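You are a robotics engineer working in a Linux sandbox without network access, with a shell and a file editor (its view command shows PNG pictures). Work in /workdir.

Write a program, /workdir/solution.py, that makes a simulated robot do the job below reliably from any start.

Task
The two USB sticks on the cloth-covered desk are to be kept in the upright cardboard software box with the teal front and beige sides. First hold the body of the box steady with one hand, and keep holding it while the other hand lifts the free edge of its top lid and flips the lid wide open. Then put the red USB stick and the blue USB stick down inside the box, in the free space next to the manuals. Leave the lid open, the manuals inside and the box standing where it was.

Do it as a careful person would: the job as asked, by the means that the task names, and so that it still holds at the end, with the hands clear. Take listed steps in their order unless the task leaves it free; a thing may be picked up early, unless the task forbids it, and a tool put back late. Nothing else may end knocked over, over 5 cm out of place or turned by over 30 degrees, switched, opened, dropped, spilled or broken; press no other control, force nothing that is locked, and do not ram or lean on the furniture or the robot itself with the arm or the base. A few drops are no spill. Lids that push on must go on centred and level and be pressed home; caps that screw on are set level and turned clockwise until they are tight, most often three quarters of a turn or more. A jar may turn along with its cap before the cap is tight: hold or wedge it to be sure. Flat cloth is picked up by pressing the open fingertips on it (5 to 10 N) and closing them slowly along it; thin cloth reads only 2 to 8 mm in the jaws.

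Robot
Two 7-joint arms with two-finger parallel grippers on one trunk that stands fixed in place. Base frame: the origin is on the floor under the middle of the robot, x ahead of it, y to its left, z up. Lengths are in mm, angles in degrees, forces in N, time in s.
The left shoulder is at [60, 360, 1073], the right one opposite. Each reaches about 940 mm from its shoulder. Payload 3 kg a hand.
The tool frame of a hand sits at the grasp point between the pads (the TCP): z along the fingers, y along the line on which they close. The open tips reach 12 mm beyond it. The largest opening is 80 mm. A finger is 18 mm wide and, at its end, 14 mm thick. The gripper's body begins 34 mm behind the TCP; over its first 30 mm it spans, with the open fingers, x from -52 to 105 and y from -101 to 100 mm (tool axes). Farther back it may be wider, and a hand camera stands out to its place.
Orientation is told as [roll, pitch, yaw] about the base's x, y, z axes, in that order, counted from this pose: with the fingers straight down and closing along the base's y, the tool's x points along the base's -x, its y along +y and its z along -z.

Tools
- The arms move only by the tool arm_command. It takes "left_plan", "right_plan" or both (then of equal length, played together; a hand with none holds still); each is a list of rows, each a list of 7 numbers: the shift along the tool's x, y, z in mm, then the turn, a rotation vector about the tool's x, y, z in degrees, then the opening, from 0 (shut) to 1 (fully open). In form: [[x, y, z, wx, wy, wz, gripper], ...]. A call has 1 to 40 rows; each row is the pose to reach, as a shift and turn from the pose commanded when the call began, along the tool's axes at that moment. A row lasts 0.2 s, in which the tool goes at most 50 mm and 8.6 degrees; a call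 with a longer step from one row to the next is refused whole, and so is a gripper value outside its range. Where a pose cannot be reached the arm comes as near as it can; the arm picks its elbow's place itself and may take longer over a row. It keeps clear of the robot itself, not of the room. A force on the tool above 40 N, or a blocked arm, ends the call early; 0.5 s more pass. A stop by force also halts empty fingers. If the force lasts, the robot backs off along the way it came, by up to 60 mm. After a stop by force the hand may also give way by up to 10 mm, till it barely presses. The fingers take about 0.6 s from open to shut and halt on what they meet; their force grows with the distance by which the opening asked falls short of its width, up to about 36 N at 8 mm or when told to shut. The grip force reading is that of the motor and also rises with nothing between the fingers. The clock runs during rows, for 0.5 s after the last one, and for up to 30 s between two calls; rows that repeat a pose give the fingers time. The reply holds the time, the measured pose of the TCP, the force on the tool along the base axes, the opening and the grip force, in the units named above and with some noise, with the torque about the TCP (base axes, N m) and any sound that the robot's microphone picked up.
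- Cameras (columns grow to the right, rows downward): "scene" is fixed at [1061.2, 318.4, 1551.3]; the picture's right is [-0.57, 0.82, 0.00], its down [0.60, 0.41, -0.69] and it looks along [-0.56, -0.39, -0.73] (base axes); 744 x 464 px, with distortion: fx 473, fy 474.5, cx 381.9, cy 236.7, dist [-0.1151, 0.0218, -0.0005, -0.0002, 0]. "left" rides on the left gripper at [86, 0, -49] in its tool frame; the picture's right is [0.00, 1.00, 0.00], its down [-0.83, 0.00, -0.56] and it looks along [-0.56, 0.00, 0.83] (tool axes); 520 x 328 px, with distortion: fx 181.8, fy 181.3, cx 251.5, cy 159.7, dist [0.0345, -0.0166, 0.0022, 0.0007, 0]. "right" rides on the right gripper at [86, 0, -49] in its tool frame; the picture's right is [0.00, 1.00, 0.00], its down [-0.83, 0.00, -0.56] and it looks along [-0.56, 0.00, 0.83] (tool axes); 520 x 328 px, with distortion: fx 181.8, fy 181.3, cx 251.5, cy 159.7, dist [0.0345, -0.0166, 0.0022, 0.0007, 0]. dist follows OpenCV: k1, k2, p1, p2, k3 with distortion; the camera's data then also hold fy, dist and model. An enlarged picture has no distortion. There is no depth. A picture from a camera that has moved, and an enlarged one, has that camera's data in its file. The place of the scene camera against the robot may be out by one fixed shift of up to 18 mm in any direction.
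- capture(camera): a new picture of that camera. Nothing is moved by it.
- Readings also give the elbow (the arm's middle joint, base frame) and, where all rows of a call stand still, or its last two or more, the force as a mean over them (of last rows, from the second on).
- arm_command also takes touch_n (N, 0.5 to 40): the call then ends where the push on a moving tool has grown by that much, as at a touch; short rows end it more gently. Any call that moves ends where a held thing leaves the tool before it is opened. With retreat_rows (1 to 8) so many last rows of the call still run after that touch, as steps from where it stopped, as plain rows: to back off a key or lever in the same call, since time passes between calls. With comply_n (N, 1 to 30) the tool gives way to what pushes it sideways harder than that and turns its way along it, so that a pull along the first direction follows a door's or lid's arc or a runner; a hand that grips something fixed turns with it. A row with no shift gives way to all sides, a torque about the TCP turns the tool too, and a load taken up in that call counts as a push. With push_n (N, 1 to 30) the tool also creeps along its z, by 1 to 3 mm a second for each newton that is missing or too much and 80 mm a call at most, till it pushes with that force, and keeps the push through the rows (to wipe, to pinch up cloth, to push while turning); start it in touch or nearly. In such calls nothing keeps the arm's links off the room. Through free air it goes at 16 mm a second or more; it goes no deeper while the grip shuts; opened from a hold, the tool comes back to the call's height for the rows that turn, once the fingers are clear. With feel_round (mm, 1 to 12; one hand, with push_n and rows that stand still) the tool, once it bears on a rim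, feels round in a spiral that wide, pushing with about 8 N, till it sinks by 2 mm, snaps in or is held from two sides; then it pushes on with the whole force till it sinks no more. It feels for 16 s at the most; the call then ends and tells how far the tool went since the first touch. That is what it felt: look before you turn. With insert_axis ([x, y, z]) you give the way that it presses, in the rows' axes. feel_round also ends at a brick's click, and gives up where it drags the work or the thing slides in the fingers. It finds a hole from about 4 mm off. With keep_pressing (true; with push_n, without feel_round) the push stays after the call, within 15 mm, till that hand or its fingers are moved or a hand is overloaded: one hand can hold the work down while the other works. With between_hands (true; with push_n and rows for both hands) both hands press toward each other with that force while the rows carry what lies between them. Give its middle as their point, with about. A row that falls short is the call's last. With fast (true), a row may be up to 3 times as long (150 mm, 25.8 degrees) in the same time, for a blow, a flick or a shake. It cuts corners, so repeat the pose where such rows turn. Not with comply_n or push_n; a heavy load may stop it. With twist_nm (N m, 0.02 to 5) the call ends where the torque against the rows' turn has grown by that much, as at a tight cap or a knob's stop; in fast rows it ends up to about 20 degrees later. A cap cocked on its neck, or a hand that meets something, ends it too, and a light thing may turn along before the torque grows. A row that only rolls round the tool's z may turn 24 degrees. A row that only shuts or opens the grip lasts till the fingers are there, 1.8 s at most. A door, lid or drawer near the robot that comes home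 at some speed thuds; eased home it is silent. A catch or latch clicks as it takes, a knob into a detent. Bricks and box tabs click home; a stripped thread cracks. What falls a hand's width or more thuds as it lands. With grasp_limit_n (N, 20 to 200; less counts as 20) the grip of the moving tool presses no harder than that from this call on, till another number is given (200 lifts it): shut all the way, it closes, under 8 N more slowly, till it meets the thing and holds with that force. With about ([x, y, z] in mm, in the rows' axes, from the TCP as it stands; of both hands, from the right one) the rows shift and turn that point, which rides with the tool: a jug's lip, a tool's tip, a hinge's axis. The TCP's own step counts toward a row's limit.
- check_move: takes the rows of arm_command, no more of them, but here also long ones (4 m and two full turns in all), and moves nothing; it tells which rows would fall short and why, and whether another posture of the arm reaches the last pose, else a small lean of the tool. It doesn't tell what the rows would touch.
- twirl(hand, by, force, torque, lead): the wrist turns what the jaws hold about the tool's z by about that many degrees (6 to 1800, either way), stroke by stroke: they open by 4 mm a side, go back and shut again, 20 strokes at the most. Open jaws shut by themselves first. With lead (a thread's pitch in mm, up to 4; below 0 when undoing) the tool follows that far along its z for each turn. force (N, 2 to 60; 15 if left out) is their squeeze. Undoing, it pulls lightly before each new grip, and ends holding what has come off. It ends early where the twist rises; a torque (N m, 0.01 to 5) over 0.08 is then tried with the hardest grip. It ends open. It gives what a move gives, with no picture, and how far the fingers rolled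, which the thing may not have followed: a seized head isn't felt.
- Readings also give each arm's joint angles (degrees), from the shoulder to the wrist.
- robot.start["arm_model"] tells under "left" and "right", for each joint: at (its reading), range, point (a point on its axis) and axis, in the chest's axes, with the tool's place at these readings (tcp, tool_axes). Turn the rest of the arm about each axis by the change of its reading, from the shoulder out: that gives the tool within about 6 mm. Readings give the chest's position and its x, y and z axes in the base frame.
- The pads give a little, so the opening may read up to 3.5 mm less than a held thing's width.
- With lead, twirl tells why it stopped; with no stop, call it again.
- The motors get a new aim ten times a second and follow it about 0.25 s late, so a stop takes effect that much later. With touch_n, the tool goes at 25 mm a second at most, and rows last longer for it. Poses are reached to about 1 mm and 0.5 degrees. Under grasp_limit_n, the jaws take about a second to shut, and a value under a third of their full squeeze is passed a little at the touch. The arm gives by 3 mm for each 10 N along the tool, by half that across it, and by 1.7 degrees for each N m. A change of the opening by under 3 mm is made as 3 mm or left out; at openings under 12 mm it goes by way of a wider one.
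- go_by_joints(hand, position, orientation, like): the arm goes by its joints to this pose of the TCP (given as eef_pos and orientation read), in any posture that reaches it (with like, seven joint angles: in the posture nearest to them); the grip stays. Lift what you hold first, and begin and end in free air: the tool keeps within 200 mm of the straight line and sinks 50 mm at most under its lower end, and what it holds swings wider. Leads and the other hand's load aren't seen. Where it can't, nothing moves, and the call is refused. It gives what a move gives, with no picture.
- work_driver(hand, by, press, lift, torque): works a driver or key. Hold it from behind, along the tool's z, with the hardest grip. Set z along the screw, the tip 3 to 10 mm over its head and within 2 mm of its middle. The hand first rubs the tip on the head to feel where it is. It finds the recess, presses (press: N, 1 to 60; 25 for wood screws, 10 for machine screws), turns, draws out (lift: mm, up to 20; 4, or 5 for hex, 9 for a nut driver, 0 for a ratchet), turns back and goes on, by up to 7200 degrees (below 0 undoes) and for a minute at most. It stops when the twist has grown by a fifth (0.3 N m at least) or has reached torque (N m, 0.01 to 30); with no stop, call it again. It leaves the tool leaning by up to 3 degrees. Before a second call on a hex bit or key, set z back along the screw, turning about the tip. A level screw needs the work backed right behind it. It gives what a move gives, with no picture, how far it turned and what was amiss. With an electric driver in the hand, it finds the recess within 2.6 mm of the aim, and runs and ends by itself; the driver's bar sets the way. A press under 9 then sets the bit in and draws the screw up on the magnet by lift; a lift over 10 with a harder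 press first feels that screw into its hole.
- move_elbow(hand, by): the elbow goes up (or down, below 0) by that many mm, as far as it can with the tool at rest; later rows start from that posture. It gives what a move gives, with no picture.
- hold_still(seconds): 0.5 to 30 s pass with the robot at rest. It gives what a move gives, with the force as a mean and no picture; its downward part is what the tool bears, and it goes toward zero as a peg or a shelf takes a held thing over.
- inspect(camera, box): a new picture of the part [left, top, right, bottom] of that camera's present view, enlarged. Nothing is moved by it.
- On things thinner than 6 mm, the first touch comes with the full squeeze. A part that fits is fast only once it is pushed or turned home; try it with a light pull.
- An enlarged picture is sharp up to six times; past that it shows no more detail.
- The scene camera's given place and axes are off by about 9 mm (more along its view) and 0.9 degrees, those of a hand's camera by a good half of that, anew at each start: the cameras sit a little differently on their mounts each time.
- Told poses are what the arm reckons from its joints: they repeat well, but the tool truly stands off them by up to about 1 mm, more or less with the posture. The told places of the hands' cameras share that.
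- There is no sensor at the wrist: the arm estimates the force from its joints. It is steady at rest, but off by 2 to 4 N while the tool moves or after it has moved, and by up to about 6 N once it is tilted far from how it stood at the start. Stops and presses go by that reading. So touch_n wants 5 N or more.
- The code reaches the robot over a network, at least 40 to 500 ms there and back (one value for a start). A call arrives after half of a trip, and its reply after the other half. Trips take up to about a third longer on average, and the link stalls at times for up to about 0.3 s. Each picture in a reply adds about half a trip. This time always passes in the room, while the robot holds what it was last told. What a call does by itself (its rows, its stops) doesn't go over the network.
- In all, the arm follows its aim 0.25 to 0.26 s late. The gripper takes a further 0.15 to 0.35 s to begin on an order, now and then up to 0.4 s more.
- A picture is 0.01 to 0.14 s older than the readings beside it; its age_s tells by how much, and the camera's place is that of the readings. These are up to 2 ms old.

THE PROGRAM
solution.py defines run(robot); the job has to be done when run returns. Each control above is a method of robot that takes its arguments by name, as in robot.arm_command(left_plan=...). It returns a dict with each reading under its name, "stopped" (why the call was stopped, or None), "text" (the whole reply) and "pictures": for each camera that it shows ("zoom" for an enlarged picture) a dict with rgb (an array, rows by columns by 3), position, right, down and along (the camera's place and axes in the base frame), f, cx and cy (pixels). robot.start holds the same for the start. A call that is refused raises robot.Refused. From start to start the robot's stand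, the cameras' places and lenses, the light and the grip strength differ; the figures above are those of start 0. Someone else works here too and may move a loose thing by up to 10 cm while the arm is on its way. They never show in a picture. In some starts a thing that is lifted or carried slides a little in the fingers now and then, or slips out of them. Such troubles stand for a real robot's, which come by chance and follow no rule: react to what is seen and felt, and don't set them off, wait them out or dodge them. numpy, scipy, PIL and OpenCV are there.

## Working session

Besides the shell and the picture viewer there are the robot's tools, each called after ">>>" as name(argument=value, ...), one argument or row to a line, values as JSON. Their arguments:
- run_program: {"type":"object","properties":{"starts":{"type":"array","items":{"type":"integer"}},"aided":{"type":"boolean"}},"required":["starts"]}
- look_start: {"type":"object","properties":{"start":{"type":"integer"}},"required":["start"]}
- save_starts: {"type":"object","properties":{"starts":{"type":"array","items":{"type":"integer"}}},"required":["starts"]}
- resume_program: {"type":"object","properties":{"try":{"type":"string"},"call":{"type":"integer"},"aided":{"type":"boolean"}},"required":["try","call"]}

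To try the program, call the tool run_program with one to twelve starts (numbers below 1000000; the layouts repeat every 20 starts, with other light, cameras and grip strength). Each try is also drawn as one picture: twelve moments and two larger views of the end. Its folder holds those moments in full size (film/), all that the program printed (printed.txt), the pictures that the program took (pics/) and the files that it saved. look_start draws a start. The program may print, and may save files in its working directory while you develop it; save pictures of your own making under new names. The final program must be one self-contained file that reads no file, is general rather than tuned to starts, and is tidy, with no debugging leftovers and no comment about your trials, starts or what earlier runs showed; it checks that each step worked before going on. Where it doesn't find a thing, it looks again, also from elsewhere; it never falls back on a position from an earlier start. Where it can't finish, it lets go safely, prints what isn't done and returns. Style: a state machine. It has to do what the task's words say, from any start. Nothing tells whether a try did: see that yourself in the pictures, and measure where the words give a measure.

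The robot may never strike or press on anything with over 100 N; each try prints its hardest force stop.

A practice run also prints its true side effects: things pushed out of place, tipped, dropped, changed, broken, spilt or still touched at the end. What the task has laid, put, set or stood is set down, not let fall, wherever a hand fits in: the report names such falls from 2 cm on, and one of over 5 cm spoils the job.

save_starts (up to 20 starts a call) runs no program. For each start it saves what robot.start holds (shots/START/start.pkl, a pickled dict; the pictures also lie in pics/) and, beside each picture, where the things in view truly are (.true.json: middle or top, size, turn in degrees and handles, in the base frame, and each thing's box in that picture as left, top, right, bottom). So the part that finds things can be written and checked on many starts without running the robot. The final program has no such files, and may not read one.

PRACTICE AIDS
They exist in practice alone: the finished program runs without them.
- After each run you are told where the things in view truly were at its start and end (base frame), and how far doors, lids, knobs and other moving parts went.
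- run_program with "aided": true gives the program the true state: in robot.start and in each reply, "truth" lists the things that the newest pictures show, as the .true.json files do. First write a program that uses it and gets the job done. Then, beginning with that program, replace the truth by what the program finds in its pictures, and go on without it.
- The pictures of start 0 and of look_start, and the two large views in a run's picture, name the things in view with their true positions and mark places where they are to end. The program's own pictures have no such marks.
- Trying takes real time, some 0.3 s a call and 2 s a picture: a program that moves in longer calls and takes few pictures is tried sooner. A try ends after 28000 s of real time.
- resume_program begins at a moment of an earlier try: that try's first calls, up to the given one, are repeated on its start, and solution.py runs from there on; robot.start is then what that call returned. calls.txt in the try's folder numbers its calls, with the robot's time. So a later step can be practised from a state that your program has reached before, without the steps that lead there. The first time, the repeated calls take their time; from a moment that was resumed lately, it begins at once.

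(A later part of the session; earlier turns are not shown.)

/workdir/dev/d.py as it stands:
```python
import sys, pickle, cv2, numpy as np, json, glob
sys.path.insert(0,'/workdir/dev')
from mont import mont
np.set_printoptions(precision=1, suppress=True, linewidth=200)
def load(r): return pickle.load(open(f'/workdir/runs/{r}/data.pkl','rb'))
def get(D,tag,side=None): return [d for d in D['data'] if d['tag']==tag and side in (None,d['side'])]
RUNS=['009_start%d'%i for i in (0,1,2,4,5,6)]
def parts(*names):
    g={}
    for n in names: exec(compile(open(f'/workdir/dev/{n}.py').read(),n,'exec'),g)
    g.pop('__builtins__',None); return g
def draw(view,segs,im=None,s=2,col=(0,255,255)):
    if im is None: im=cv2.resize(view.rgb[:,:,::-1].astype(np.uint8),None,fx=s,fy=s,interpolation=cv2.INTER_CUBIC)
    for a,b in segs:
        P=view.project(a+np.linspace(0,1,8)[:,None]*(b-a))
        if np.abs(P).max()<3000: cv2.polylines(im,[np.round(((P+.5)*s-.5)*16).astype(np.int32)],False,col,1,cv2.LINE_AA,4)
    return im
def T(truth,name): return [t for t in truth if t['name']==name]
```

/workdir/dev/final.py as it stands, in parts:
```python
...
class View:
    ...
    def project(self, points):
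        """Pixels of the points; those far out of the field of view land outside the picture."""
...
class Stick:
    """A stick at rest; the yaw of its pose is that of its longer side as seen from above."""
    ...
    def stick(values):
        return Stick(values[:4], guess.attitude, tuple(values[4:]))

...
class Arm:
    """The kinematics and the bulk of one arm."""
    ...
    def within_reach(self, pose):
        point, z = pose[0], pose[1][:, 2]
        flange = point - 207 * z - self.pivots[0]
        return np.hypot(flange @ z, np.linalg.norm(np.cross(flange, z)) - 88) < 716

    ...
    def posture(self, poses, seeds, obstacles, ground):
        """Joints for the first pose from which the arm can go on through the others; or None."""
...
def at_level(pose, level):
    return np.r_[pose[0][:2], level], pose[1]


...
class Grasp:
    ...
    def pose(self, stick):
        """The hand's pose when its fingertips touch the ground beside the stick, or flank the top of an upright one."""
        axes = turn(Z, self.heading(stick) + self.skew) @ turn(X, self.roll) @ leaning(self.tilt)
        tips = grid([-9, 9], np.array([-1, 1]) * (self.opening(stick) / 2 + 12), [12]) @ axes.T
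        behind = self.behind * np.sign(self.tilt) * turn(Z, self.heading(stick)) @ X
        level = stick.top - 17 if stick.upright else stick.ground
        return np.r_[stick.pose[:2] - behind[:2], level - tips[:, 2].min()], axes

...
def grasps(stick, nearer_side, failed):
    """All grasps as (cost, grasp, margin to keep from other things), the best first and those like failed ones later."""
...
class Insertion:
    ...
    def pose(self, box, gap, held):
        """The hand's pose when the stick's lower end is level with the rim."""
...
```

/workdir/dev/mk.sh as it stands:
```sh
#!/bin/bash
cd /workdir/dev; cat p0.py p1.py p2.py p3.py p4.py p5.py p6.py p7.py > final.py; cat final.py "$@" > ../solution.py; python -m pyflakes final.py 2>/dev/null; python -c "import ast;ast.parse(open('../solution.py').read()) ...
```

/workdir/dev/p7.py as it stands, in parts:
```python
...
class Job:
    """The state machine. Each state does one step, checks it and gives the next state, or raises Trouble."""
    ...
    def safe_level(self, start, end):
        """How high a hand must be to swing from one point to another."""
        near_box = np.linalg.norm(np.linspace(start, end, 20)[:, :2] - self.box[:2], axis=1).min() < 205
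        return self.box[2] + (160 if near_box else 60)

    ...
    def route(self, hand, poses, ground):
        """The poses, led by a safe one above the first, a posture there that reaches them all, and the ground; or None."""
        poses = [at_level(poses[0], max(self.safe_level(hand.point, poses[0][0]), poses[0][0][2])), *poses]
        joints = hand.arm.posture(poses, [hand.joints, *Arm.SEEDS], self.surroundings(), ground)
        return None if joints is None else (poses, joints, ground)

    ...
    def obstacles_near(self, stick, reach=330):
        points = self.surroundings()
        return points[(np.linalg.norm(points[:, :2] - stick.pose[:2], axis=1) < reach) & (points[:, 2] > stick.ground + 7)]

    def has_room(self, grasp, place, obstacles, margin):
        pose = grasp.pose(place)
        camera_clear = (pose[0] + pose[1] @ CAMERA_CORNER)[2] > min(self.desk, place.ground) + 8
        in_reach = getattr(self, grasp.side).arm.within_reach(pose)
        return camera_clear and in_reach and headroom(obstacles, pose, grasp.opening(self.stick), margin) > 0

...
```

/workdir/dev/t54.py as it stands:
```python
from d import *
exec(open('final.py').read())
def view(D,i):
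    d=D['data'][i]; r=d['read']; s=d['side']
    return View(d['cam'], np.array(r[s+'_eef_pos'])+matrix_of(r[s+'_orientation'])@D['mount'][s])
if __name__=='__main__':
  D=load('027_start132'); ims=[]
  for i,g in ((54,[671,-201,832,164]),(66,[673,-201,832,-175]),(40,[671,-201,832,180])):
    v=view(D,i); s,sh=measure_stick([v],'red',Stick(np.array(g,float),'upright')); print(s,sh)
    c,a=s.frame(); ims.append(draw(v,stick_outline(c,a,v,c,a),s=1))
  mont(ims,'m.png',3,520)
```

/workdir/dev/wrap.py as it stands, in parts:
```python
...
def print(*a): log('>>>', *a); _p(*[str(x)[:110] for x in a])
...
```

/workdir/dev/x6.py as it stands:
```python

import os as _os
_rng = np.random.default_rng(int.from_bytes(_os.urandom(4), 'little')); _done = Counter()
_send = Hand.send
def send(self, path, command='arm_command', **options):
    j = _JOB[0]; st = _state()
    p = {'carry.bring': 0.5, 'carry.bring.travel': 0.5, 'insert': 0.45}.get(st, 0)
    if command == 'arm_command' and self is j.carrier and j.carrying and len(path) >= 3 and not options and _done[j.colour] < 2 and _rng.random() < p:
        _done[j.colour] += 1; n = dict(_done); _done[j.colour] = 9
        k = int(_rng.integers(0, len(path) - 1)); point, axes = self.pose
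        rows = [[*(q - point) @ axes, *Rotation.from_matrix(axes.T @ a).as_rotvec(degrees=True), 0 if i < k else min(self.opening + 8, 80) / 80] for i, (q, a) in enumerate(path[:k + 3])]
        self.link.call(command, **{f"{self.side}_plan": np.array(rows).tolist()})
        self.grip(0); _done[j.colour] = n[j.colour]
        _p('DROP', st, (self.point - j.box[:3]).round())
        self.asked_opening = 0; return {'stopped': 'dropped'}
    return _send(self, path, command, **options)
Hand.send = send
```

>>> run_program(
  starts=[134,135,137,138],
)

```text
start 134: the program ran to its end; ended at 426 s after 267 calls; force stops 0; side effects: none; picture: runs/029_start134/film.png
truly, at the start (base frame, mm): software box middle [650.0, -239.0, 868.0], turned 180.0 degrees; software box lid middle [650.0, -239.0, 937.0], turned to -0.0 degrees (shut 0.0, open 170.0); usb stick middle [815.0, 0.0, 755.0], turned -90.0 degrees; usb stick middle [575.0, 180.0, 755.0], turned -90.0 degrees; left mouse button middle [660.0, 74.0, 774.0], slid to -0.0 (shut 0.0, open 1.0); computer mouse middle [627.0, 55.0, 770.0], turned -84.0 degrees; right mouse button middle [663.0, 44.0, 774.0], slid to -0.0 (shut 0.0, open 1.0); mouse mat middle [613.0, 32.0, 751.0], turned -90.0 degrees
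truly, at the end (base frame, mm): software box middle [650.0, -240.0, 868.0], turned 180.0 degrees; software box lid middle [650.0, -297.0, 945.0], turned to 164.7 degrees (shut 0.0, open 170.0); usb stick middle [669.0, -256.0, 831.0], turned 0.0 degrees; usb stick middle [624.0, -259.0, 831.0], turned -1.0 degrees; right mouse button middle [663.0, 44.0, 774.0], slid to -0.0 (shut 0.0, open 1.0); computer mouse middle [627.0, 55.0, 770.0], turned -84.0 degrees; left mouse button middle [660.0, 74.0, 774.0], slid to -0.0 (shut 0.0, open 1.0); manual middle [650.0, -224.0, 867.0], turned 180.0 degrees; mouse mat middle [613.0, 32.0, 751.0], turned -90.0 degrees; manual middle [650.0, -240.0, 867.0], turned 180.0 degrees; handbook cover middle [661.0, -220.0, 799.0], turned to -0.0 degrees (shut 0.0, open 175.0); handbook middle [660.0, -220.0, 787.0], turned -91.0 degrees; course book cover middle [660.0, -221.0, 775.0], turned to -0.0 degrees (shut 0.0, open 175.0); course book middle [660.0, -221.0, 762.0], turned -91.0 degrees; mouse cord middle [794.0, 109.0, 753.0]; keypad enter key middle [645.0, 247.0, 759.0], slid to -0.0 (shut 0.0, open 2.0)
truly, parts that move: software box lid turns from 0 (shut) to 170 (open) degrees: -0 at the start, -0 to 164.7 on the way, 164.7 at the end; left mouse button slides from 0 (shut) to 1 (open) mm: -0 at the start, -0 to -0 on the way, -0 at the end; right mouse button slides from 0 (shut) to 1 (open) mm: -0 at the start, -0 to -0 on the way, -0 at the end; handbook cover turns from 0 (shut) to 175 (open) degrees: -0 at the start, -0 to -0 on the way, -0 at the end; lid release key slides from 0 (shut) to 2 (open) mm: -0 at the start, -0 to -0 on the way, -0 at the end; keypad enter key slides from 0 (shut) to 2 (open) mm: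 -0 at the start, -0 to -0 on the way, -0 at the end; keypad dot key slides from 0 (shut) to 2 (open) mm: -0 at the start, -0 to -0 on the way, -0 at the end; keypad plus key slides from 0 (shut) to 2 (open) mm: -0 at the start, -0 to -0 on the way, -0 at the end
plan [809.   0. 755.   0.] flat  left 0 28 8 0 10 
DROP insert [-2. 62. 65.]
insert: dropped
The red stick is not in the gap.
plan [ 645. -191.  833.   -2.] upright  left 1 -40 0 0 10 
plan [569. 181. 752.   0.] flat  left 0 28 0 0 10 
DROP insert [-38.  74.  66.]
insert: dropped
The blue stick is not in the gap.
plan [ 541. -174.  768.  -23.] flat [ -0. -56.] left 0 40 8 0 10 [569. 181. 752.   0.]
plan [586. 187. 755.  11.] flat  left 0 28 0 0 10 
Done: the lid is open and both sticks are in the box.
t 425.5

start 135: the program ran to its end; ended at 522 s after 365 calls; force stops 0; side effects: none; picture: runs/029_start135/film.png
truly, at the start (base frame, mm): software box middle [650.0, -239.0, 868.0], turned 180.0 degrees; software box lid middle [650.0, -239.0, 937.0], turned to -0.0 degrees (shut 0.0, open 170.0); usb stick middle [815.0, 0.0, 755.0], turned -90.0 degrees; usb stick middle [575.0, 180.0, 755.0], turned -90.0 degrees; left mouse button middle [660.0, 74.0, 774.0], slid to -0.0 (shut 0.0, open 1.0); computer mouse middle [627.0, 55.0, 770.0], turned -84.0 degrees; right mouse button middle [663.0, 44.0, 774.0], slid to -0.0 (shut 0.0, open 1.0); mouse mat middle [613.0, 32.0, 751.0], turned -90.0 degrees; keypad enter key middle [645.0, 247.0, 759.0], slid to -0.0 (shut 0.0, open 2.0); keypad plus key middle [673.0, 248.0, 762.0], slid to -0.0 (shut 0.0, open 2.0); keypad dot key middle [634.0, 265.0, 759.0], slid to -0.0 (shut 0.0, open 2.0); keypad minus key middle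 [692.0, 249.0, 764.0], slid to -0.0 (shut 0.0, open 2.0); keypad three key middle [653.0, 266.0, 760.0], slid to -0.0 (shut 0.0, open 2.0); keypad six key middle [672.0, 267.0, 762.0], slid to -0.0 (shut 0.0, open 2.0); keypad star key middle [710.0, 250.0, 765.0], slid to -0.0 (shut 0.0, open 2.0); keypad nine key middle [691.0, 268.0, 764.0], slid to -0.0 (shut 0.0, open 2.0)
truly, at the end (base frame, mm): software box middle [650.0, -240.0, 868.0], turned 180.0 degrees; software box lid middle [650.0, -297.0, 946.0], turned to 163.0 degrees (shut 0.0, open 170.0); usb stick middle [607.0, -257.0, 829.0], turned 179.0 degrees; usb stick middle [660.0, -254.0, 813.0], turned 38.0 degrees; right mouse button middle [663.0, 44.0, 774.0], slid to -0.0 (shut 0.0, open 1.0); computer mouse middle [627.0, 55.0, 770.0], turned -84.0 degrees; left mouse button middle [660.0, 74.0, 774.0], slid to -0.0 (shut 0.0, open 1.0); manual middle [650.0, -223.0, 867.0], turned 180.0 degrees; mouse mat middle [613.0, 32.0, 751.0], turned -90.0 degrees; manual middle [650.0, -240.0, 867.0], turned 180.0 degrees; handbook cover middle [661.0, -220.0, 799.0], turned to -0.0 degrees (shut 0.0, open 175.0); handbook middle [660.0, -220.0, 787.0], turned -91.0 degrees; course book cover middle [660.0, -221.0, 775.0], turned to -0.0 degrees (shut 0.0, open 175.0); course book middle [660.0, -221.0, 762.0], turned -91.0 degrees; mouse cord middle [794.0, 108.0, 753.0]; keypad enter key middle [645.0, 247.0, 759.0], slid to -0.0 (shut 0.0, open 2.0)
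truly, parts that move: software box lid turns from 0 (shut) to 170 (open) degrees: -0 at the start, -0 to 163 on the way, 163 at the end; left mouse button slides from 0 (shut) to 1 (open) mm: -0 at the start, -0 to -0 on the way, -0 at the end; right mouse button slides from 0 (shut) to 1 (open) mm: -0 at the start, -0 to -0 on the way, -0 at the end; keypad enter key slides from 0 (shut) to 2 (open) mm: -0 at the start, -0 to -0 on the way, -0 at the end; keypad plus key slides from 0 (shut) to 2 (open) mm: -0 at the start, -0 to -0 on the way, -0 at the end; keypad dot key slides from 0 (shut) to 2 (open) mm: -0 at the start, -0 to -0 on the way, -0 at the end; keypad minus key slides from 0 (shut) to 2 (open) mm: -0 at the start, -0 to -0 on the way, -0 at the end; keypad three key slides from 0 (shut) to 2 (open) mm: -0 at the start, -0 to -0 on the way, -0 at the end
plan [810.   1. 752.   0.] flat  left 0 28 8 0 10 
pick: the red stick is no longer where it was
plan [780. -45. 756.  -2.] flat  left 3 35 0 0 2 [810.   1. 752.   0.]
plan [804.   1. 756.   2.] flat  left 0 28 8 0 10 
DROP insert [ 7. 60. 67.]
insert: dropped
The red stick is not in the gap.
plan [ 657. -156.  803.  -88.] flat  left 2 -20 0 0 10 
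insert: stopped in row 5 (left hand): the held thing left the tool; the commanded pose is now the measured one
plan [676. -27. 786.  -0.] upright [-0. -2.] left 0 28 0 0 2 
plan [569. 181. 757.   0.] flat  left 0 28 0 0 10 
DROP insert [-60.  51.  65.]
insert: dropped
The blue stick is not in the gap.
find_stick: the blue stick is not made out where it was sighted
find_stick: the blue stick is not made out where it was sighted
plan [ 587. -203.  833.   -0.] upright [ 8. -0.] left 1 -40 0 0 10 
Done: the lid is open and both sticks are in the box.
t 521.8

start 137: the program ran to its end; ended at 474 s after 266 calls; force stops 0; side effects: none; picture: runs/029_start137/film.png
truly, at the start (base frame, mm): software box middle [650.0, -239.0, 868.0], turned 180.0 degrees; software box lid middle [650.0, -239.0, 937.0], turned to -0.0 degrees (shut 0.0, open 170.0); usb stick middle [815.0, 0.0, 755.0], turned -90.0 degrees; usb stick middle [575.0, 180.0, 755.0], turned -90.0 degrees
truly, at the end (base frame, mm): software box middle [650.0, -240.0, 868.0], turned 180.0 degrees; software box lid middle [650.0, -296.0, 946.0], turned to 163.5 degrees (shut 0.0, open 170.0); usb stick middle [675.0, -257.0, 831.0], turned -1.0 degrees; usb stick middle [613.0, -254.0, 813.0], turned 41.0 degrees; right mouse button middle [663.0, 44.0, 774.0], slid to -0.0 (shut 0.0, open 1.0); computer mouse middle [627.0, 55.0, 770.0], turned -84.0 degrees; left mouse button middle [660.0, 74.0, 774.0], slid to -0.0 (shut 0.0, open 1.0); manual middle [650.0, -223.0, 867.0], turned 180.0 degrees; mouse mat middle [613.0, 32.0, 751.0], turned -90.0 degrees; manual middle [650.0, -240.0, 867.0], turned 180.0 degrees; handbook cover middle [661.0, -220.0, 799.0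], turned to -0.0 degrees (shut 0.0, open 175.0); handbook middle [660.0, -220.0, 787.0], turned -91.0 degrees; course book cover middle [660.0, -221.0, 775.0], turned to -0.0 degrees (shut 0.0, open 175.0); course book middle [660.0, -221.0, 762.0], turned -91.0 degrees; mouse cord middle [794.0, 109.0, 753.0]; keypad enter key middle [645.0, 247.0, 759.0], slid to -0.0 (shut 0.0, open 2.0)
truly, parts that move: software box lid turns from 0 (shut) to 170 (open) degrees: -0 at the start, -0 to 163.5 on the way, 163.5 at the end; handbook cover turns from 0 (shut) to 175 (open) degrees: -0 at the start, -0 to -0 on the way, -0 at the end; course book cover turns from 0 (shut) to 175 (open) degrees: -0 at the start, -0 to -0 on the way, -0 at the end; right mouse button slides from 0 (shut) to 1 (open) mm: -0 at the start, -0 to -0 on the way, -0 at the end; scroll wheel turns from 0 (shut) to 360 (open) degrees: -0 at the start, -0 to -0 on the way, -0 at the end; left mouse button slides from 0 (shut) to 1 (open) mm: -0 at the start, -0 to -0 on the way, -0 at the end; keypad enter key slides from 0 (shut) to 2 (open) mm: -0 at the start, -0 to -0 on the way, -0 at the end; keypad dot key slides from 0 (shut) to 2 (open) mm: -0 at the start, -0 to -0 on the way, -0 at the end
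plan [806.  -0. 755.  -0.] flat  left 0 28 8 0 10 
carry: stopped in row 5 (left hand): the held thing left the tool; the commanded pose is now the measured one
plan [803.   1. 754.   9.] flat  left 0 28 0 0 10 
DROP insert [-10.  58.  65.]
insert: dropped
The red stick is not in the gap.
plan [ 638. -190.  833.    0.] upright  left 1 -40 0 0 10 
plan [567. 180. 754.   0.] flat  left 0 28 0 0 10 
DROP insert [-60.  59.  65.]
insert: dropped
The blue stick is not in the gap.
plan [ 587. -189.  833.   -1.] upright  left 1 -40 0 0 10 
Done: the lid is open and both sticks are in the box.
t 473.5

start 138: the program ran to its end; ended at 427 s after 267 calls; force stops 0; side effects: none; picture: runs/029_start138/film.png
truly, at the start (base frame, mm): software box middle [650.0, -239.0, 868.0], turned 180.0 degrees; software box lid middle [650.0, -239.0, 937.0], turned to -0.0 degrees (shut 0.0, open 170.0); usb stick middle [815.0, 0.0, 755.0], turned -90.0 degrees; usb stick middle [575.0, 180.0, 755.0], turned -90.0 degrees; monitor screen middle [1017.0, 250.0, 1033.0], turned to -0.0 degrees (shut -6.0, open 15.0); keypad star key middle [710.0, 250.0, 765.0], slid to -0.0 (shut 0.0, open 2.0); keypad minus key middle [692.0, 249.0, 764.0], slid to -0.0 (shut 0.0, open 2.0); macro four key middle [726.0, 251.0, 767.0], slid to -0.0 (shut 0.0, open 2.0); keypad plus key middle [673.0, 248.0, 762.0], slid to -0.0 (shut 0.0, open 2.0); left mouse button middle [660.0, 74.0, 774.0], slid to -0.0 (shut 0.0, open 1.0); keypad slash key middle [709.0, 269.0, 765.0], slid to -0.0 (shut 0.0, open 2.0); keypad nine key middle [691.0, 268.0, 764.0], slid to -0.0 (shut 0.0, open 2.0); macro three key middle [725.0, 270.0, 767.0], slid to -0.0 (shut 0.0, open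 2.0); keypad enter key middle [645.0, 247.0, 759.0], slid to -0.0 (shut 0.0, open 2.0); keypad six key middle [672.0, 267.0, 762.0], slid to -0.0 (shut 0.0, open 2.0); keypad three key middle [653.0, 266.0, 760.0], slid to -0.0 (shut 0.0, open 2.0)
truly, at the end (base frame, mm): software box middle [650.0, -239.0, 868.0], turned 179.0 degrees; software box lid middle [649.0, -295.0, 945.0], turned to 164.0 degrees (shut 0.0, open 170.0); usb stick middle [637.0, -253.0, 813.0], turned 34.0 degrees; usb stick middle [670.0, -251.0, 827.0], turned 178.0 degrees; right mouse button middle [663.0, 44.0, 774.0], slid to -0.0 (shut 0.0, open 1.0); left mouse button middle [660.0, 74.0, 774.0], slid to -0.0 (shut 0.0, open 1.0); computer mouse middle [627.0, 55.0, 770.0], turned -84.0 degrees; manual middle [650.0, -222.0, 867.0], turned 179.0 degrees; mouse mat middle [613.0, 32.0, 751.0], turned -90.0 degrees; manual middle [650.0, -238.0, 867.0], turned 179.0 degrees; handbook cover middle [661.0, -220.0, 799.0], turned to -0.0 degrees (shut 0.0, open 175.0); handbook middle [660.0, -220.0, 787.0], turned -91.0 degrees; course book cover middle [660.0, -221.0, 775.0], turned to -0.0 degrees (shut 0.0, open 175.0); mouse cord middle [794.0, 109.0, 753.0]; course book middle [660.0, -221.0, 762.0], turned -91.0 degrees; keypad enter key middle [645.0, 247.0, 759.0], slid to -0.0 (shut 0.0, open 2.0)
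truly, parts that move: software box lid turns from 0 (shut) to 170 (open) degrees: -0 at the start, -0 to 164 on the way, 164 at the end; monitor screen turns from -6 (shut) to 15 (open) degrees: -0 at the start, -0 to -0 on the way, -0 at the end; keypad star key slides from 0 (shut) to 2 (open) mm: -0 at the start, -0 to -0 on the way, -0 at the end; keypad minus key slides from 0 (shut) to 2 (open) mm: -0 at the start, -0 to -0 on the way, -0 at the end; macro four key slides from 0 (shut) to 2 (open) mm: -0 at the start, -0 to -0 on the way, -0 at the end; keypad plus key slides from 0 (shut) to 2 (open) mm: -0 at the start, -0 to -0 on the way, -0 at the end; left mouse button slides from 0 (shut) to 1 (open) mm: -0 at the start, -0 to -0 on the way, -0 at the end; keypad slash key slides from 0 (shut) to 2 (open) mm: -0 at the start, -0 to -0 on the way, -0 at the end
plan [810.   1. 757.   0.] flat  left 0 28 8 0 10 
DROP insert [17. 58. 65.]
insert: dropped
The red stick is not in the gap.
plan [ 668. -189.  833.   -1.] upright  left 1 -40 0 0 10 
plan [570. 182. 755.   0.] flat  left 0 28 0 0 10 
pick: the blue stick is no longer where it was
plan [549. 247. 755.   3.] flat  left 0 28 0 0 10 
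DROP insert [-49.  65.  66.]
insert: dropped
The blue stick is not in the gap.
plan [ 603. -181.  830.   -2.] upright  left 1 -30 8 0 10 
Done: the lid is open and both sticks are in the box.
t 426.4
```

```bash
cd /workdir; python - <<'E'
import json,glob
for i in range(20):
    f=glob.glob(f'shots/{i}/pics/*scene*.true.json')
    t=json.load(open(f[0])); t=t if isinstance(t,list) else t.get('things',t)
    print(i,[x['centre'][:2] for x in t if x['name']=='software box'],end='; ')
E
cd dev; ./mk.sh wrap.py x6.py
```

```text
0 [[700.0, -239.0]]; 1 [[650.0, -289.0]]; 2 [[650.0, -239.0]]; 3 [[700.0, -239.0]]; 4 [[650.0, -289.0]]; 5 [[650.0, -239.0]]; 6 [[700.0, -239.0]]; 7 [[650.0, -289.0]]; 8 [[650.0, -239.0]]; 9 [[700.0, -239.0]]; 10 [[650.0, -289.0]]; 11 [[650.0, -239.0]]; 12 [[650.0, -239.0]]; 13 [[650.0, -239.0]]; 14 [[650.0, -239.0]]; 15 [[650.0, -239.0]]; 16 [[650.0, -239.0]]; 17 [[650.0, -239.0]]; 18 [[650.0, -239.0]]; 19 [[650.0, -239.0]]; 1563 final.py
```

>>> run_program(
  starts=[140,141,143,144],
)

```text
start 140: the program ran to its end; ended at 504 s after 265 calls; force stops 0; side effects: none; picture: runs/030_start140/film.png
truly, at the start (base frame, mm): software box middle [700.0, -239.0, 868.0], turned 180.0 degrees; software box lid middle [700.0, -239.0, 937.0], turned to -0.0 degrees (shut 0.0, open 170.0); usb stick middle [865.0, 0.0, 755.0], turned -90.0 degrees; usb stick middle [625.0, 180.0, 755.0], turned -90.0 degrees
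truly, at the end (base frame, mm): software box middle [700.0, -238.0, 868.0], turned 179.0 degrees; software box lid middle [699.0, -295.0, 946.0], turned to 163.3 degrees (shut 0.0, open 170.0); usb stick middle [712.0, -254.0, 813.0], turned -140.0 degrees; usb stick middle [650.0, -255.0, 831.0], turned 4.0 degrees; computer mouse middle [677.0, 55.0, 770.0], turned -84.0 degrees; right mouse button middle [713.0, 44.0, 774.0], slid to -0.0 (shut 0.0, open 1.0); manual middle [700.0, -222.0, 867.0], turned 179.0 degrees; mouse mat middle [663.0, 32.0, 751.0], turned -90.0 degrees; left mouse button middle [710.0, 74.0, 774.0], slid to -0.0 (shut 0.0, open 1.0); manual middle [700.0, -239.0, 867.0], turned 179.0 degrees; handbook cover middle [711.0, -220.0, 799.0], turned to -0.0 degrees (shut 0.0, open 175.0); handbook middle [710.0, -220.0, 787.0], turned -91.0 degrees; course book cover middle [710.0, -221.0, 775.0], turned to -0.0 degrees (shut 0.0, open 175.0); course book middle [710.0, -221.0, 762.0], turned -91.0 degrees; mouse cord middle [844.0, 109.0, 753.0]; keypad enter key middle [695.0, 247.0, 759.0], slid to -0.0 (shut 0.0, open 2.0)
truly, parts that move: software box lid turns from 0 (shut) to 170 (open) degrees: -0 at the start, -0 to 163.3 on the way, 163.3 at the end; handbook cover turns from 0 (shut) to 175 (open) degrees: -0 at the start, -0 to -0 on the way, -0 at the end; right mouse button slides from 0 (shut) to 1 (open) mm: -0 at the start, -0 to -0 on the way, -0 at the end; left mouse button slides from 0 (shut) to 1 (open) mm: -0 at the start, -0 to -0 on the way, -0 at the end; keypad enter key slides from 0 (shut) to 2 (open) mm: -0 at the start, -0 to -0 on the way, -0 at the end; keypad dot key slides from 0 (shut) to 2 (open) mm: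 -0 at the start, -0 to -0 on the way, -0 at the end; keypad plus key slides from 0 (shut) to 2 (open) mm: -0 at the start, -0 to -0 on the way, -0 at the end; keypad three key slides from 0 (shut) to 2 (open) mm: -0 at the start, -0 to -0 on the way, -0 at the end
plan [860.  -0. 756.   0.] flat  left 0 28 -8 0 10 
DROP insert [ 28. 202.  67.]
insert: dropped
plan [732. -23. 787.  -2.] upright  left 0 35 0 0 2 
plan [621. 180. 756.   0.] flat  left 0 28 0 0 10 
DROP carry.bring [-39. 276. -50.]
carry: dropped
plan [669. -30. 760. -71.] flat  left 0 28 0 0 10 
DROP carry.bring [-22. 228. -35.]
carry: dropped
plan [708. -25. 767.  -2.] on edge  left 1 20 -8 0 2 [621. 180. 760.   0.]
plan [616. 179. 760.   1.] on edge  left 0 28 0 0 10 
Done: the lid is open and both sticks are in the box.
t 503.6

start 141: the program ran to its end; ended at 690 s after 376 calls; force stops 0; side effects: none; picture: runs/030_start141/film.png
truly, at the start (base frame, mm): software box middle [650.0, -289.0, 868.0], turned 180.0 degrees; software box lid middle [650.0, -289.0, 937.0], turned to -0.0 degrees (shut 0.0, open 170.0); usb stick middle [815.0, -50.0, 755.0], turned -90.0 degrees; usb stick middle [575.0, 130.0, 755.0], turned -90.0 degrees; handbook cover middle [661.0, -270.0, 799.0], turned to -0.0 degrees (shut 0.0, open 175.0)
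truly, at the end (base frame, mm): software box middle [650.0, -290.0, 868.0], turned -180.0 degrees; software box lid middle [650.0, -347.0, 945.0], turned to 164.1 degrees (shut 0.0, open 170.0); usb stick middle [675.0, -306.0, 831.0], turned 0.0 degrees; usb stick middle [611.0, -310.0, 813.0], turned -145.0 degrees; right mouse button middle [663.0, -6.0, 774.0], slid to -0.0 (shut 0.0, open 1.0); manual middle [650.0, -273.0, 867.0], turned -180.0 degrees; computer mouse middle [627.0, 5.0, 770.0], turned -84.0 degrees; left mouse button middle [660.0, 24.0, 774.0], slid to -0.0 (shut 0.0, open 1.0); manual middle [650.0, -290.0, 867.0], turned -180.0 degrees; mouse mat middle [613.0, -18.0, 751.0], turned -90.0 degrees; handbook cover middle [661.0, -270.0, 799.0], turned to -0.0 degrees (shut 0.0, open 175.0); handbook middle [660.0, -270.0, 787.0], turned -91.0 degrees; course book cover middle [660.0, -271.0, 775.0], turned to -0.0 degrees (shut 0.0, open 175.0); course book middle [660.0, -271.0, 762.0], turned -91.0 degrees; mouse cord middle [794.0, 59.0, 753.0]; keypad enter key middle [645.0, 197.0, 759.0], slid to -0.0 (shut 0.0, open 2.0)
truly, parts that move: software box lid turns from 0 (shut) to 170 (open) degrees: -0 at the start, -0 to 164.1 on the way, 164.1 at the end; handbook cover turns from 0 (shut) to 175 (open) degrees: -0 at the start, -0 to -0 on the way, -0 at the end; course book cover turns from 0 (shut) to 175 (open) degrees: -0 at the start, -0 to -0 on the way, -0 at the end; right mouse button slides from 0 (shut) to 1 (open) mm: -0 at the start, -0 to -0 on the way, -0 at the end; scroll wheel turns from 0 (shut) to 360 (open) degrees: -0 at the start, -0 to -0 on the way, -0 at the end; left mouse button slides from 0 (shut) to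 1 (open) mm: -0 at the start, -0 to -0 on the way, -0 at the end; keypad enter key slides from 0 (shut) to 2 (open) mm: -0 at the start, -0 to -0 on the way, -0 at the end; keypad dot key slides from 0 (shut) to 2 (open) mm: -0 at the start, -0 to -0 on the way, -0 at the end
plan [807. -51. 754.   0.] flat  left 0 28 8 0 10 
carry: stopped in row 5 (left hand): the held thing left the tool; the commanded pose is now the measured one
plan [807. -48. 754.   8.] flat  left 0 28 0 0 10 
DROP carry.bring [103. 236. -43.]
carry: dropped
plan [766. -54. 755.  24.] flat  left 0 28 16 0 10 
insert: the stick has slid in the fingers
The red stick has slid in the fingers.
put_back: the left hand cannot reach its aim
The red stick has slid in the fingers.
put_back: the left hand cannot reach its aim
The red stick has slid in the fingers.
put_back: the left hand cannot reach its aim
The red stick has slid in the fingers.
put_back: the left hand cannot reach its aim
DROP insert [-24. 131.  70.]
insert: dropped
plan [ 624. -144.  781.   -0.] upright [13.  0.] right 3 20 0 0 10 
plan [568. 129. 755.   0.] flat  left 0 28 0 0 10 
DROP carry.bring [-74. 372. -43.]
carry: dropped
plan [573. 128. 754.   3.] flat  left 0 28 0 0 10 
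DROP insert [-24. 153.  64.]
insert: dropped
plan [ 624. -120.  787.   -1.] upright  left 3 28 0 0 2 
Done: the lid is open and both sticks are in the box.
t 689.4

start 143: the program ran to its end; ended at 427 s after 248 calls; force stops 0; side effects: none; picture: runs/030_start143/film.png
truly, at the start (base frame, mm): software box middle [700.0, -239.0, 868.0], turned 180.0 degrees; software box lid middle [700.0, -239.0, 937.0], turned to -0.0 degrees (shut 0.0, open 170.0); usb stick middle [865.0, 0.0, 755.0], turned -90.0 degrees; usb stick middle [625.0, 180.0, 755.0], turned -90.0 degrees; left mouse button middle [710.0, 74.0, 774.0], slid to -0.0 (shut 0.0, open 1.0); computer mouse middle [677.0, 55.0, 770.0], turned -84.0 degrees
truly, at the end (base frame, mm): software box middle [700.0, -239.0, 868.0], turned 180.0 degrees; software box lid middle [700.0, -296.0, 946.0], turned to 163.6 degrees (shut 0.0, open 170.0); usb stick middle [841.0, -72.0, 755.0], turned -115.0 degrees; usb stick middle [675.0, -255.0, 831.0], turned 180.0 degrees; right mouse button middle [713.0, 44.0, 774.0], slid to -0.0 (shut 0.0, open 1.0); computer mouse middle [677.0, 55.0, 770.0], turned -84.0 degrees; left mouse button middle [710.0, 74.0, 774.0], slid to -0.0 (shut 0.0, open 1.0); manual middle [700.0, -223.0, 867.0], turned 180.0 degrees; mouse mat middle [663.0, 32.0, 751.0], turned -90.0 degrees; manual middle [700.0, -239.0, 867.0], turned 180.0 degrees; handbook cover middle [711.0, -220.0, 799.0], turned to -0.0 degrees (shut 0.0, open 175.0); handbook middle [710.0, -220.0, 787.0], turned -91.0 degrees; course book cover middle [710.0, -221.0, 775.0], turned to -0.0 degrees (shut 0.0, open 175.0); course book middle [710.0, -221.0, 762.0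], turned -91.0 degrees; mouse cord middle [844.0, 109.0, 753.0]; keypad enter key middle [695.0, 247.0, 759.0], slid to -0.0 (shut 0.0, open 2.0)
truly, parts that move: software box lid turns from 0 (shut) to 170 (open) degrees: -0 at the start, -0 to 163.6 on the way, 163.6 at the end; left mouse button slides from 0 (shut) to 1 (open) mm: -0 at the start, -0 to -0 on the way, -0 at the end; handbook cover turns from 0 (shut) to 175 (open) degrees: -0 at the start, -0 to -0 on the way, -0 at the end; scroll wheel turns from 0 (shut) to 360 (open) degrees: -0 at the start, -0 to -0 on the way, -0 at the end; right mouse button slides from 0 (shut) to 1 (open) mm: -0 at the start, -0 to -0 on the way, -0 at the end; keypad enter key slides from 0 (shut) to 2 (open) mm: -0 at the start, -0 to -0 on the way, -0 at the end; keypad dot key slides from 0 (shut) to 2 (open) mm: -0 at the start, -0 to -0 on the way, -0 at the end; keypad plus key slides from 0 (shut) to 2 (open) mm: -0 at the start, -0 to -0 on the way, -0 at the end
plan [858.  -2. 754.  -0.] flat  left 0 28 -12 0 10 
pick: the red stick is no longer where it was
No grasp reaches the red stick.
No grasp reaches the red stick.
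No grasp reaches the red stick.
No grasp reaches the red stick.
plan [618. 178. 755.  -0.] flat  left 0 28 0 0 10 
DROP carry.bring [-36. 263. -42.]
carry: dropped
plan [689. -52. 759.  16.] flat  left 3 28 0 0 2 [618. 178. 755.  -0.]
plan [611. 178. 754.  -0.] flat  left 0 28 0 0 10 
Not done: put the red stick in the box
t 426.9

start 144: the program ran to its end; ended at 605 s after 303 calls; force stops 0; side effects: none; picture: runs/030_start144/film.png
truly, at the start (base frame, mm): software box middle [650.0, -289.0, 868.0], turned 180.0 degrees; software box lid middle [650.0, -289.0, 937.0], turned to -0.0 degrees (shut 0.0, open 170.0); usb stick middle [815.0, -50.0, 755.0], turned -90.0 degrees; usb stick middle [575.0, 130.0, 755.0], turned -90.0 degrees; left mouse button middle [660.0, 24.0, 774.0], slid to -0.0 (shut 0.0, open 1.0); right mouse button middle [663.0, -6.0, 774.0], slid to -0.0 (shut 0.0, open 1.0); computer mouse middle [627.0, 5.0, 770.0], turned -84.0 degrees
truly, at the end (base frame, mm): software box middle [650.0, -289.0, 868.0], turned 180.0 degrees; software box lid middle [650.0, -346.0, 946.0], turned to 163.4 degrees (shut 0.0, open 170.0); usb stick middle [673.0, -305.0, 831.0], turned 179.0 degrees; usb stick middle [622.0, -304.0, 831.0], turned 180.0 degrees; right mouse button middle [663.0, -6.0, 774.0], slid to -0.0 (shut 0.0, open 1.0); computer mouse middle [627.0, 5.0, 770.0], turned -84.0 degrees; left mouse button middle [660.0, 24.0, 774.0], slid to -0.0 (shut 0.0, open 1.0); manual middle [650.0, -273.0, 867.0], turned 180.0 degrees; mouse mat middle [613.0, -18.0, 751.0], turned -90.0 degrees; manual middle [650.0, -289.0, 867.0], turned 180.0 degrees; handbook cover middle [661.0, -270.0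, 799.0], turned to -0.0 degrees (shut 0.0, open 175.0); handbook middle [660.0, -270.0, 787.0], turned -91.0 degrees; course book cover middle [660.0, -271.0, 775.0], turned to -0.0 degrees (shut 0.0, open 175.0); course book middle [660.0, -271.0, 762.0], turned -91.0 degrees; mouse cord middle [794.0, 58.0, 753.0]; keypad enter key middle [645.0, 197.0, 759.0], slid to -0.0 (shut 0.0, open 2.0)
truly, parts that move: software box lid turns from 0 (shut) to 170 (open) degrees: -0 at the start, -0 to 163.4 on the way, 163.4 at the end; left mouse button slides from 0 (shut) to 1 (open) mm: -0 at the start, -0 to -0 on the way, -0 at the end; right mouse button slides from 0 (shut) to 1 (open) mm: -0 at the start, -0 to -0 on the way, -0 at the end; handbook cover turns from 0 (shut) to 175 (open) degrees: -0 at the start, -0 to -0 on the way, -0 at the end; course book cover turns from 0 (shut) to 175 (open) degrees: -0 at the start, -0 to -0 on the way, -0 at the end; scroll wheel turns from 0 (shut) to 360 (open) degrees: -0 at the start, -0 to -0 on the way, -0 at the end; keypad enter key slides from 0 (shut) to 2 (open) mm: -0 at the start, -0 to -0 on the way, -0 at the end; keypad dot key slides from 0 (shut) to 2 (open) mm: -0 at the start, -0 to -0 on the way, -0 at the end
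plan [808. -48. 753.  -1.] flat  left 0 28 8 0 10 
DROP carry.bring [ 87. 234. -43.]
carry: dropped
plan [723. -51. 761.  25.] on edge  right 0 4 16 0 10 [808. -48. 758.  -1.]
plan [805. -44. 755.  14.] on edge  left 0 28 0 0 10 
DROP carry.bring.travel [ 84. 233.  58.]
carry: dropped
plan [754. -57. 755.  89.] flat  left 2 28 0 0 10 
plan [568. 132. 756.  -1.] flat  left 0 28 0 0 10 
DROP insert [-25. 100.  66.]
insert: dropped
The blue stick is not in the gap.
plan [ 626. -110.  759.   84.] flat  left 2 28 0 0 10 
DROP carry.bring [-22. 190. -31.]
carry: dropped
plan [ 630. -109.  760.   89.] flat  left 2 28 0 0 10 
Done: the lid is open and both sticks are in the box.
t 604.5
```

```bash
cd /workdir/dev; cat > t60.py <<'E'
from t54 import *
import time
class Fake:
    class Refused(Exception): pass
def load_job(run,i):
    D=load(run); data=D['data']; d=data[i]
    r=Fake(); r.start=D['start']; j=Job(r); j.box=d['box']; j.lid=163; j.gap=-17.6; c=data[i-1]['colour']; j.waiting=[c]
    j.link.readings=data[i-1]['read']
    first=[e for k,e in enumerate(data) if e['tag']=='obstacles' and data[k-1]['colour']==c][0]
    j.first_seen[c]=(Stick(first['stick'],'flat'),first['points']); j.stick=Stick(d['stick'],d['attitude']); j.obstacles=d['points']; return j,D
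if __name__=='__main__':
    D=load('030_start143'); idx=[i for i,d in enumerate(D['data']) if d['tag']=='obstacles']; print(idx)
    j,D=load_job('030_start143',idx[1]); print(j.stick)
    obs=j.obstacles_near(j.stick); n=Counter(); seen=set()
    for cost,g,m in grasps(j.stick,'left',[]):
        if m!=3: continue
        hand=getattr(j,g.side); pose=g.pose(j.stick)
        if not hand.arm.within_reach(pose): n[g.side,g.quarter,'reach']+=1; continue
        if not j.has_room(g,j.stick,obs,3): n[g.side,g.quarter,'room']+=1; continue
        high=at_level(pose,j.safe_level(hand.point,pose[0]))
        if not hand.arm.within_reach(high): n[g.side,g.quarter,'high']+=1; continue
        free=hand.arm.posture([high,pose],[hand.joints,*Arm.SEEDS],np.empty((0,3)),-1000)
        if free is None: n[g.side,g.quarter,'ik']+=1; continue
        n[g.side,g.quarter,'ok' if j.route(hand,[pose],j.stick.ground) else 'clears']+=1
        if (g.side,g.quarter,g.tilt) not in seen: seen.add((g.side,g.quarter,g.tilt)); print(g)
    print(n)
    i=idx[1]; v=view(D,i-4 if D['data'][i-4]['tag'].endswith('scan') else [k for k in range(i) if D['data'][k]['tag'].endswith('scan')][-1])
    im=cv2.resize(v.rgb[:,:,::-1].astype(np.uint8),None,fx=2,fy=2)
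    for p,q in zip(v.project(j.obstacles),j.obstacles): cv2.circle(im,tuple((p*2).astype(int)),1,(0,255,0) if q[2]<790 else (0,0,255),-1)
    cv2.imwrite('m.png',im)
E
timeout 570 python t60.py
```

```text
[24, 39, 47, 55, 63, 71, 86, 96]
Stick(pose=array([834.1, -71.3, 754. , -25.6]), attitude='flat', lean=(0, 0))
Counter({('left', 2, 'reach'): 893, ('left', 0, 'reach'): 818, ('right', 2, 'reach'): 729, ('right', 0, 'reach'): 530, ('right', 0, 'room'): 470, ('right', 2, 'room'): 271, ('left', 0, 'room'): 184, ('left', 2, 'room'): 109, ('left', 1, 'reach'): 98, ('left', 3, 'reach'): 98, ('right', 1, 'room'): 56, ('right', 3, 'reach'): 56, ('right', 1, 'reach'): 42, ('right', 3, 'room'): 42, ('right', 0, 'high'): 2, ('right', 2, 'high'): 2})
```

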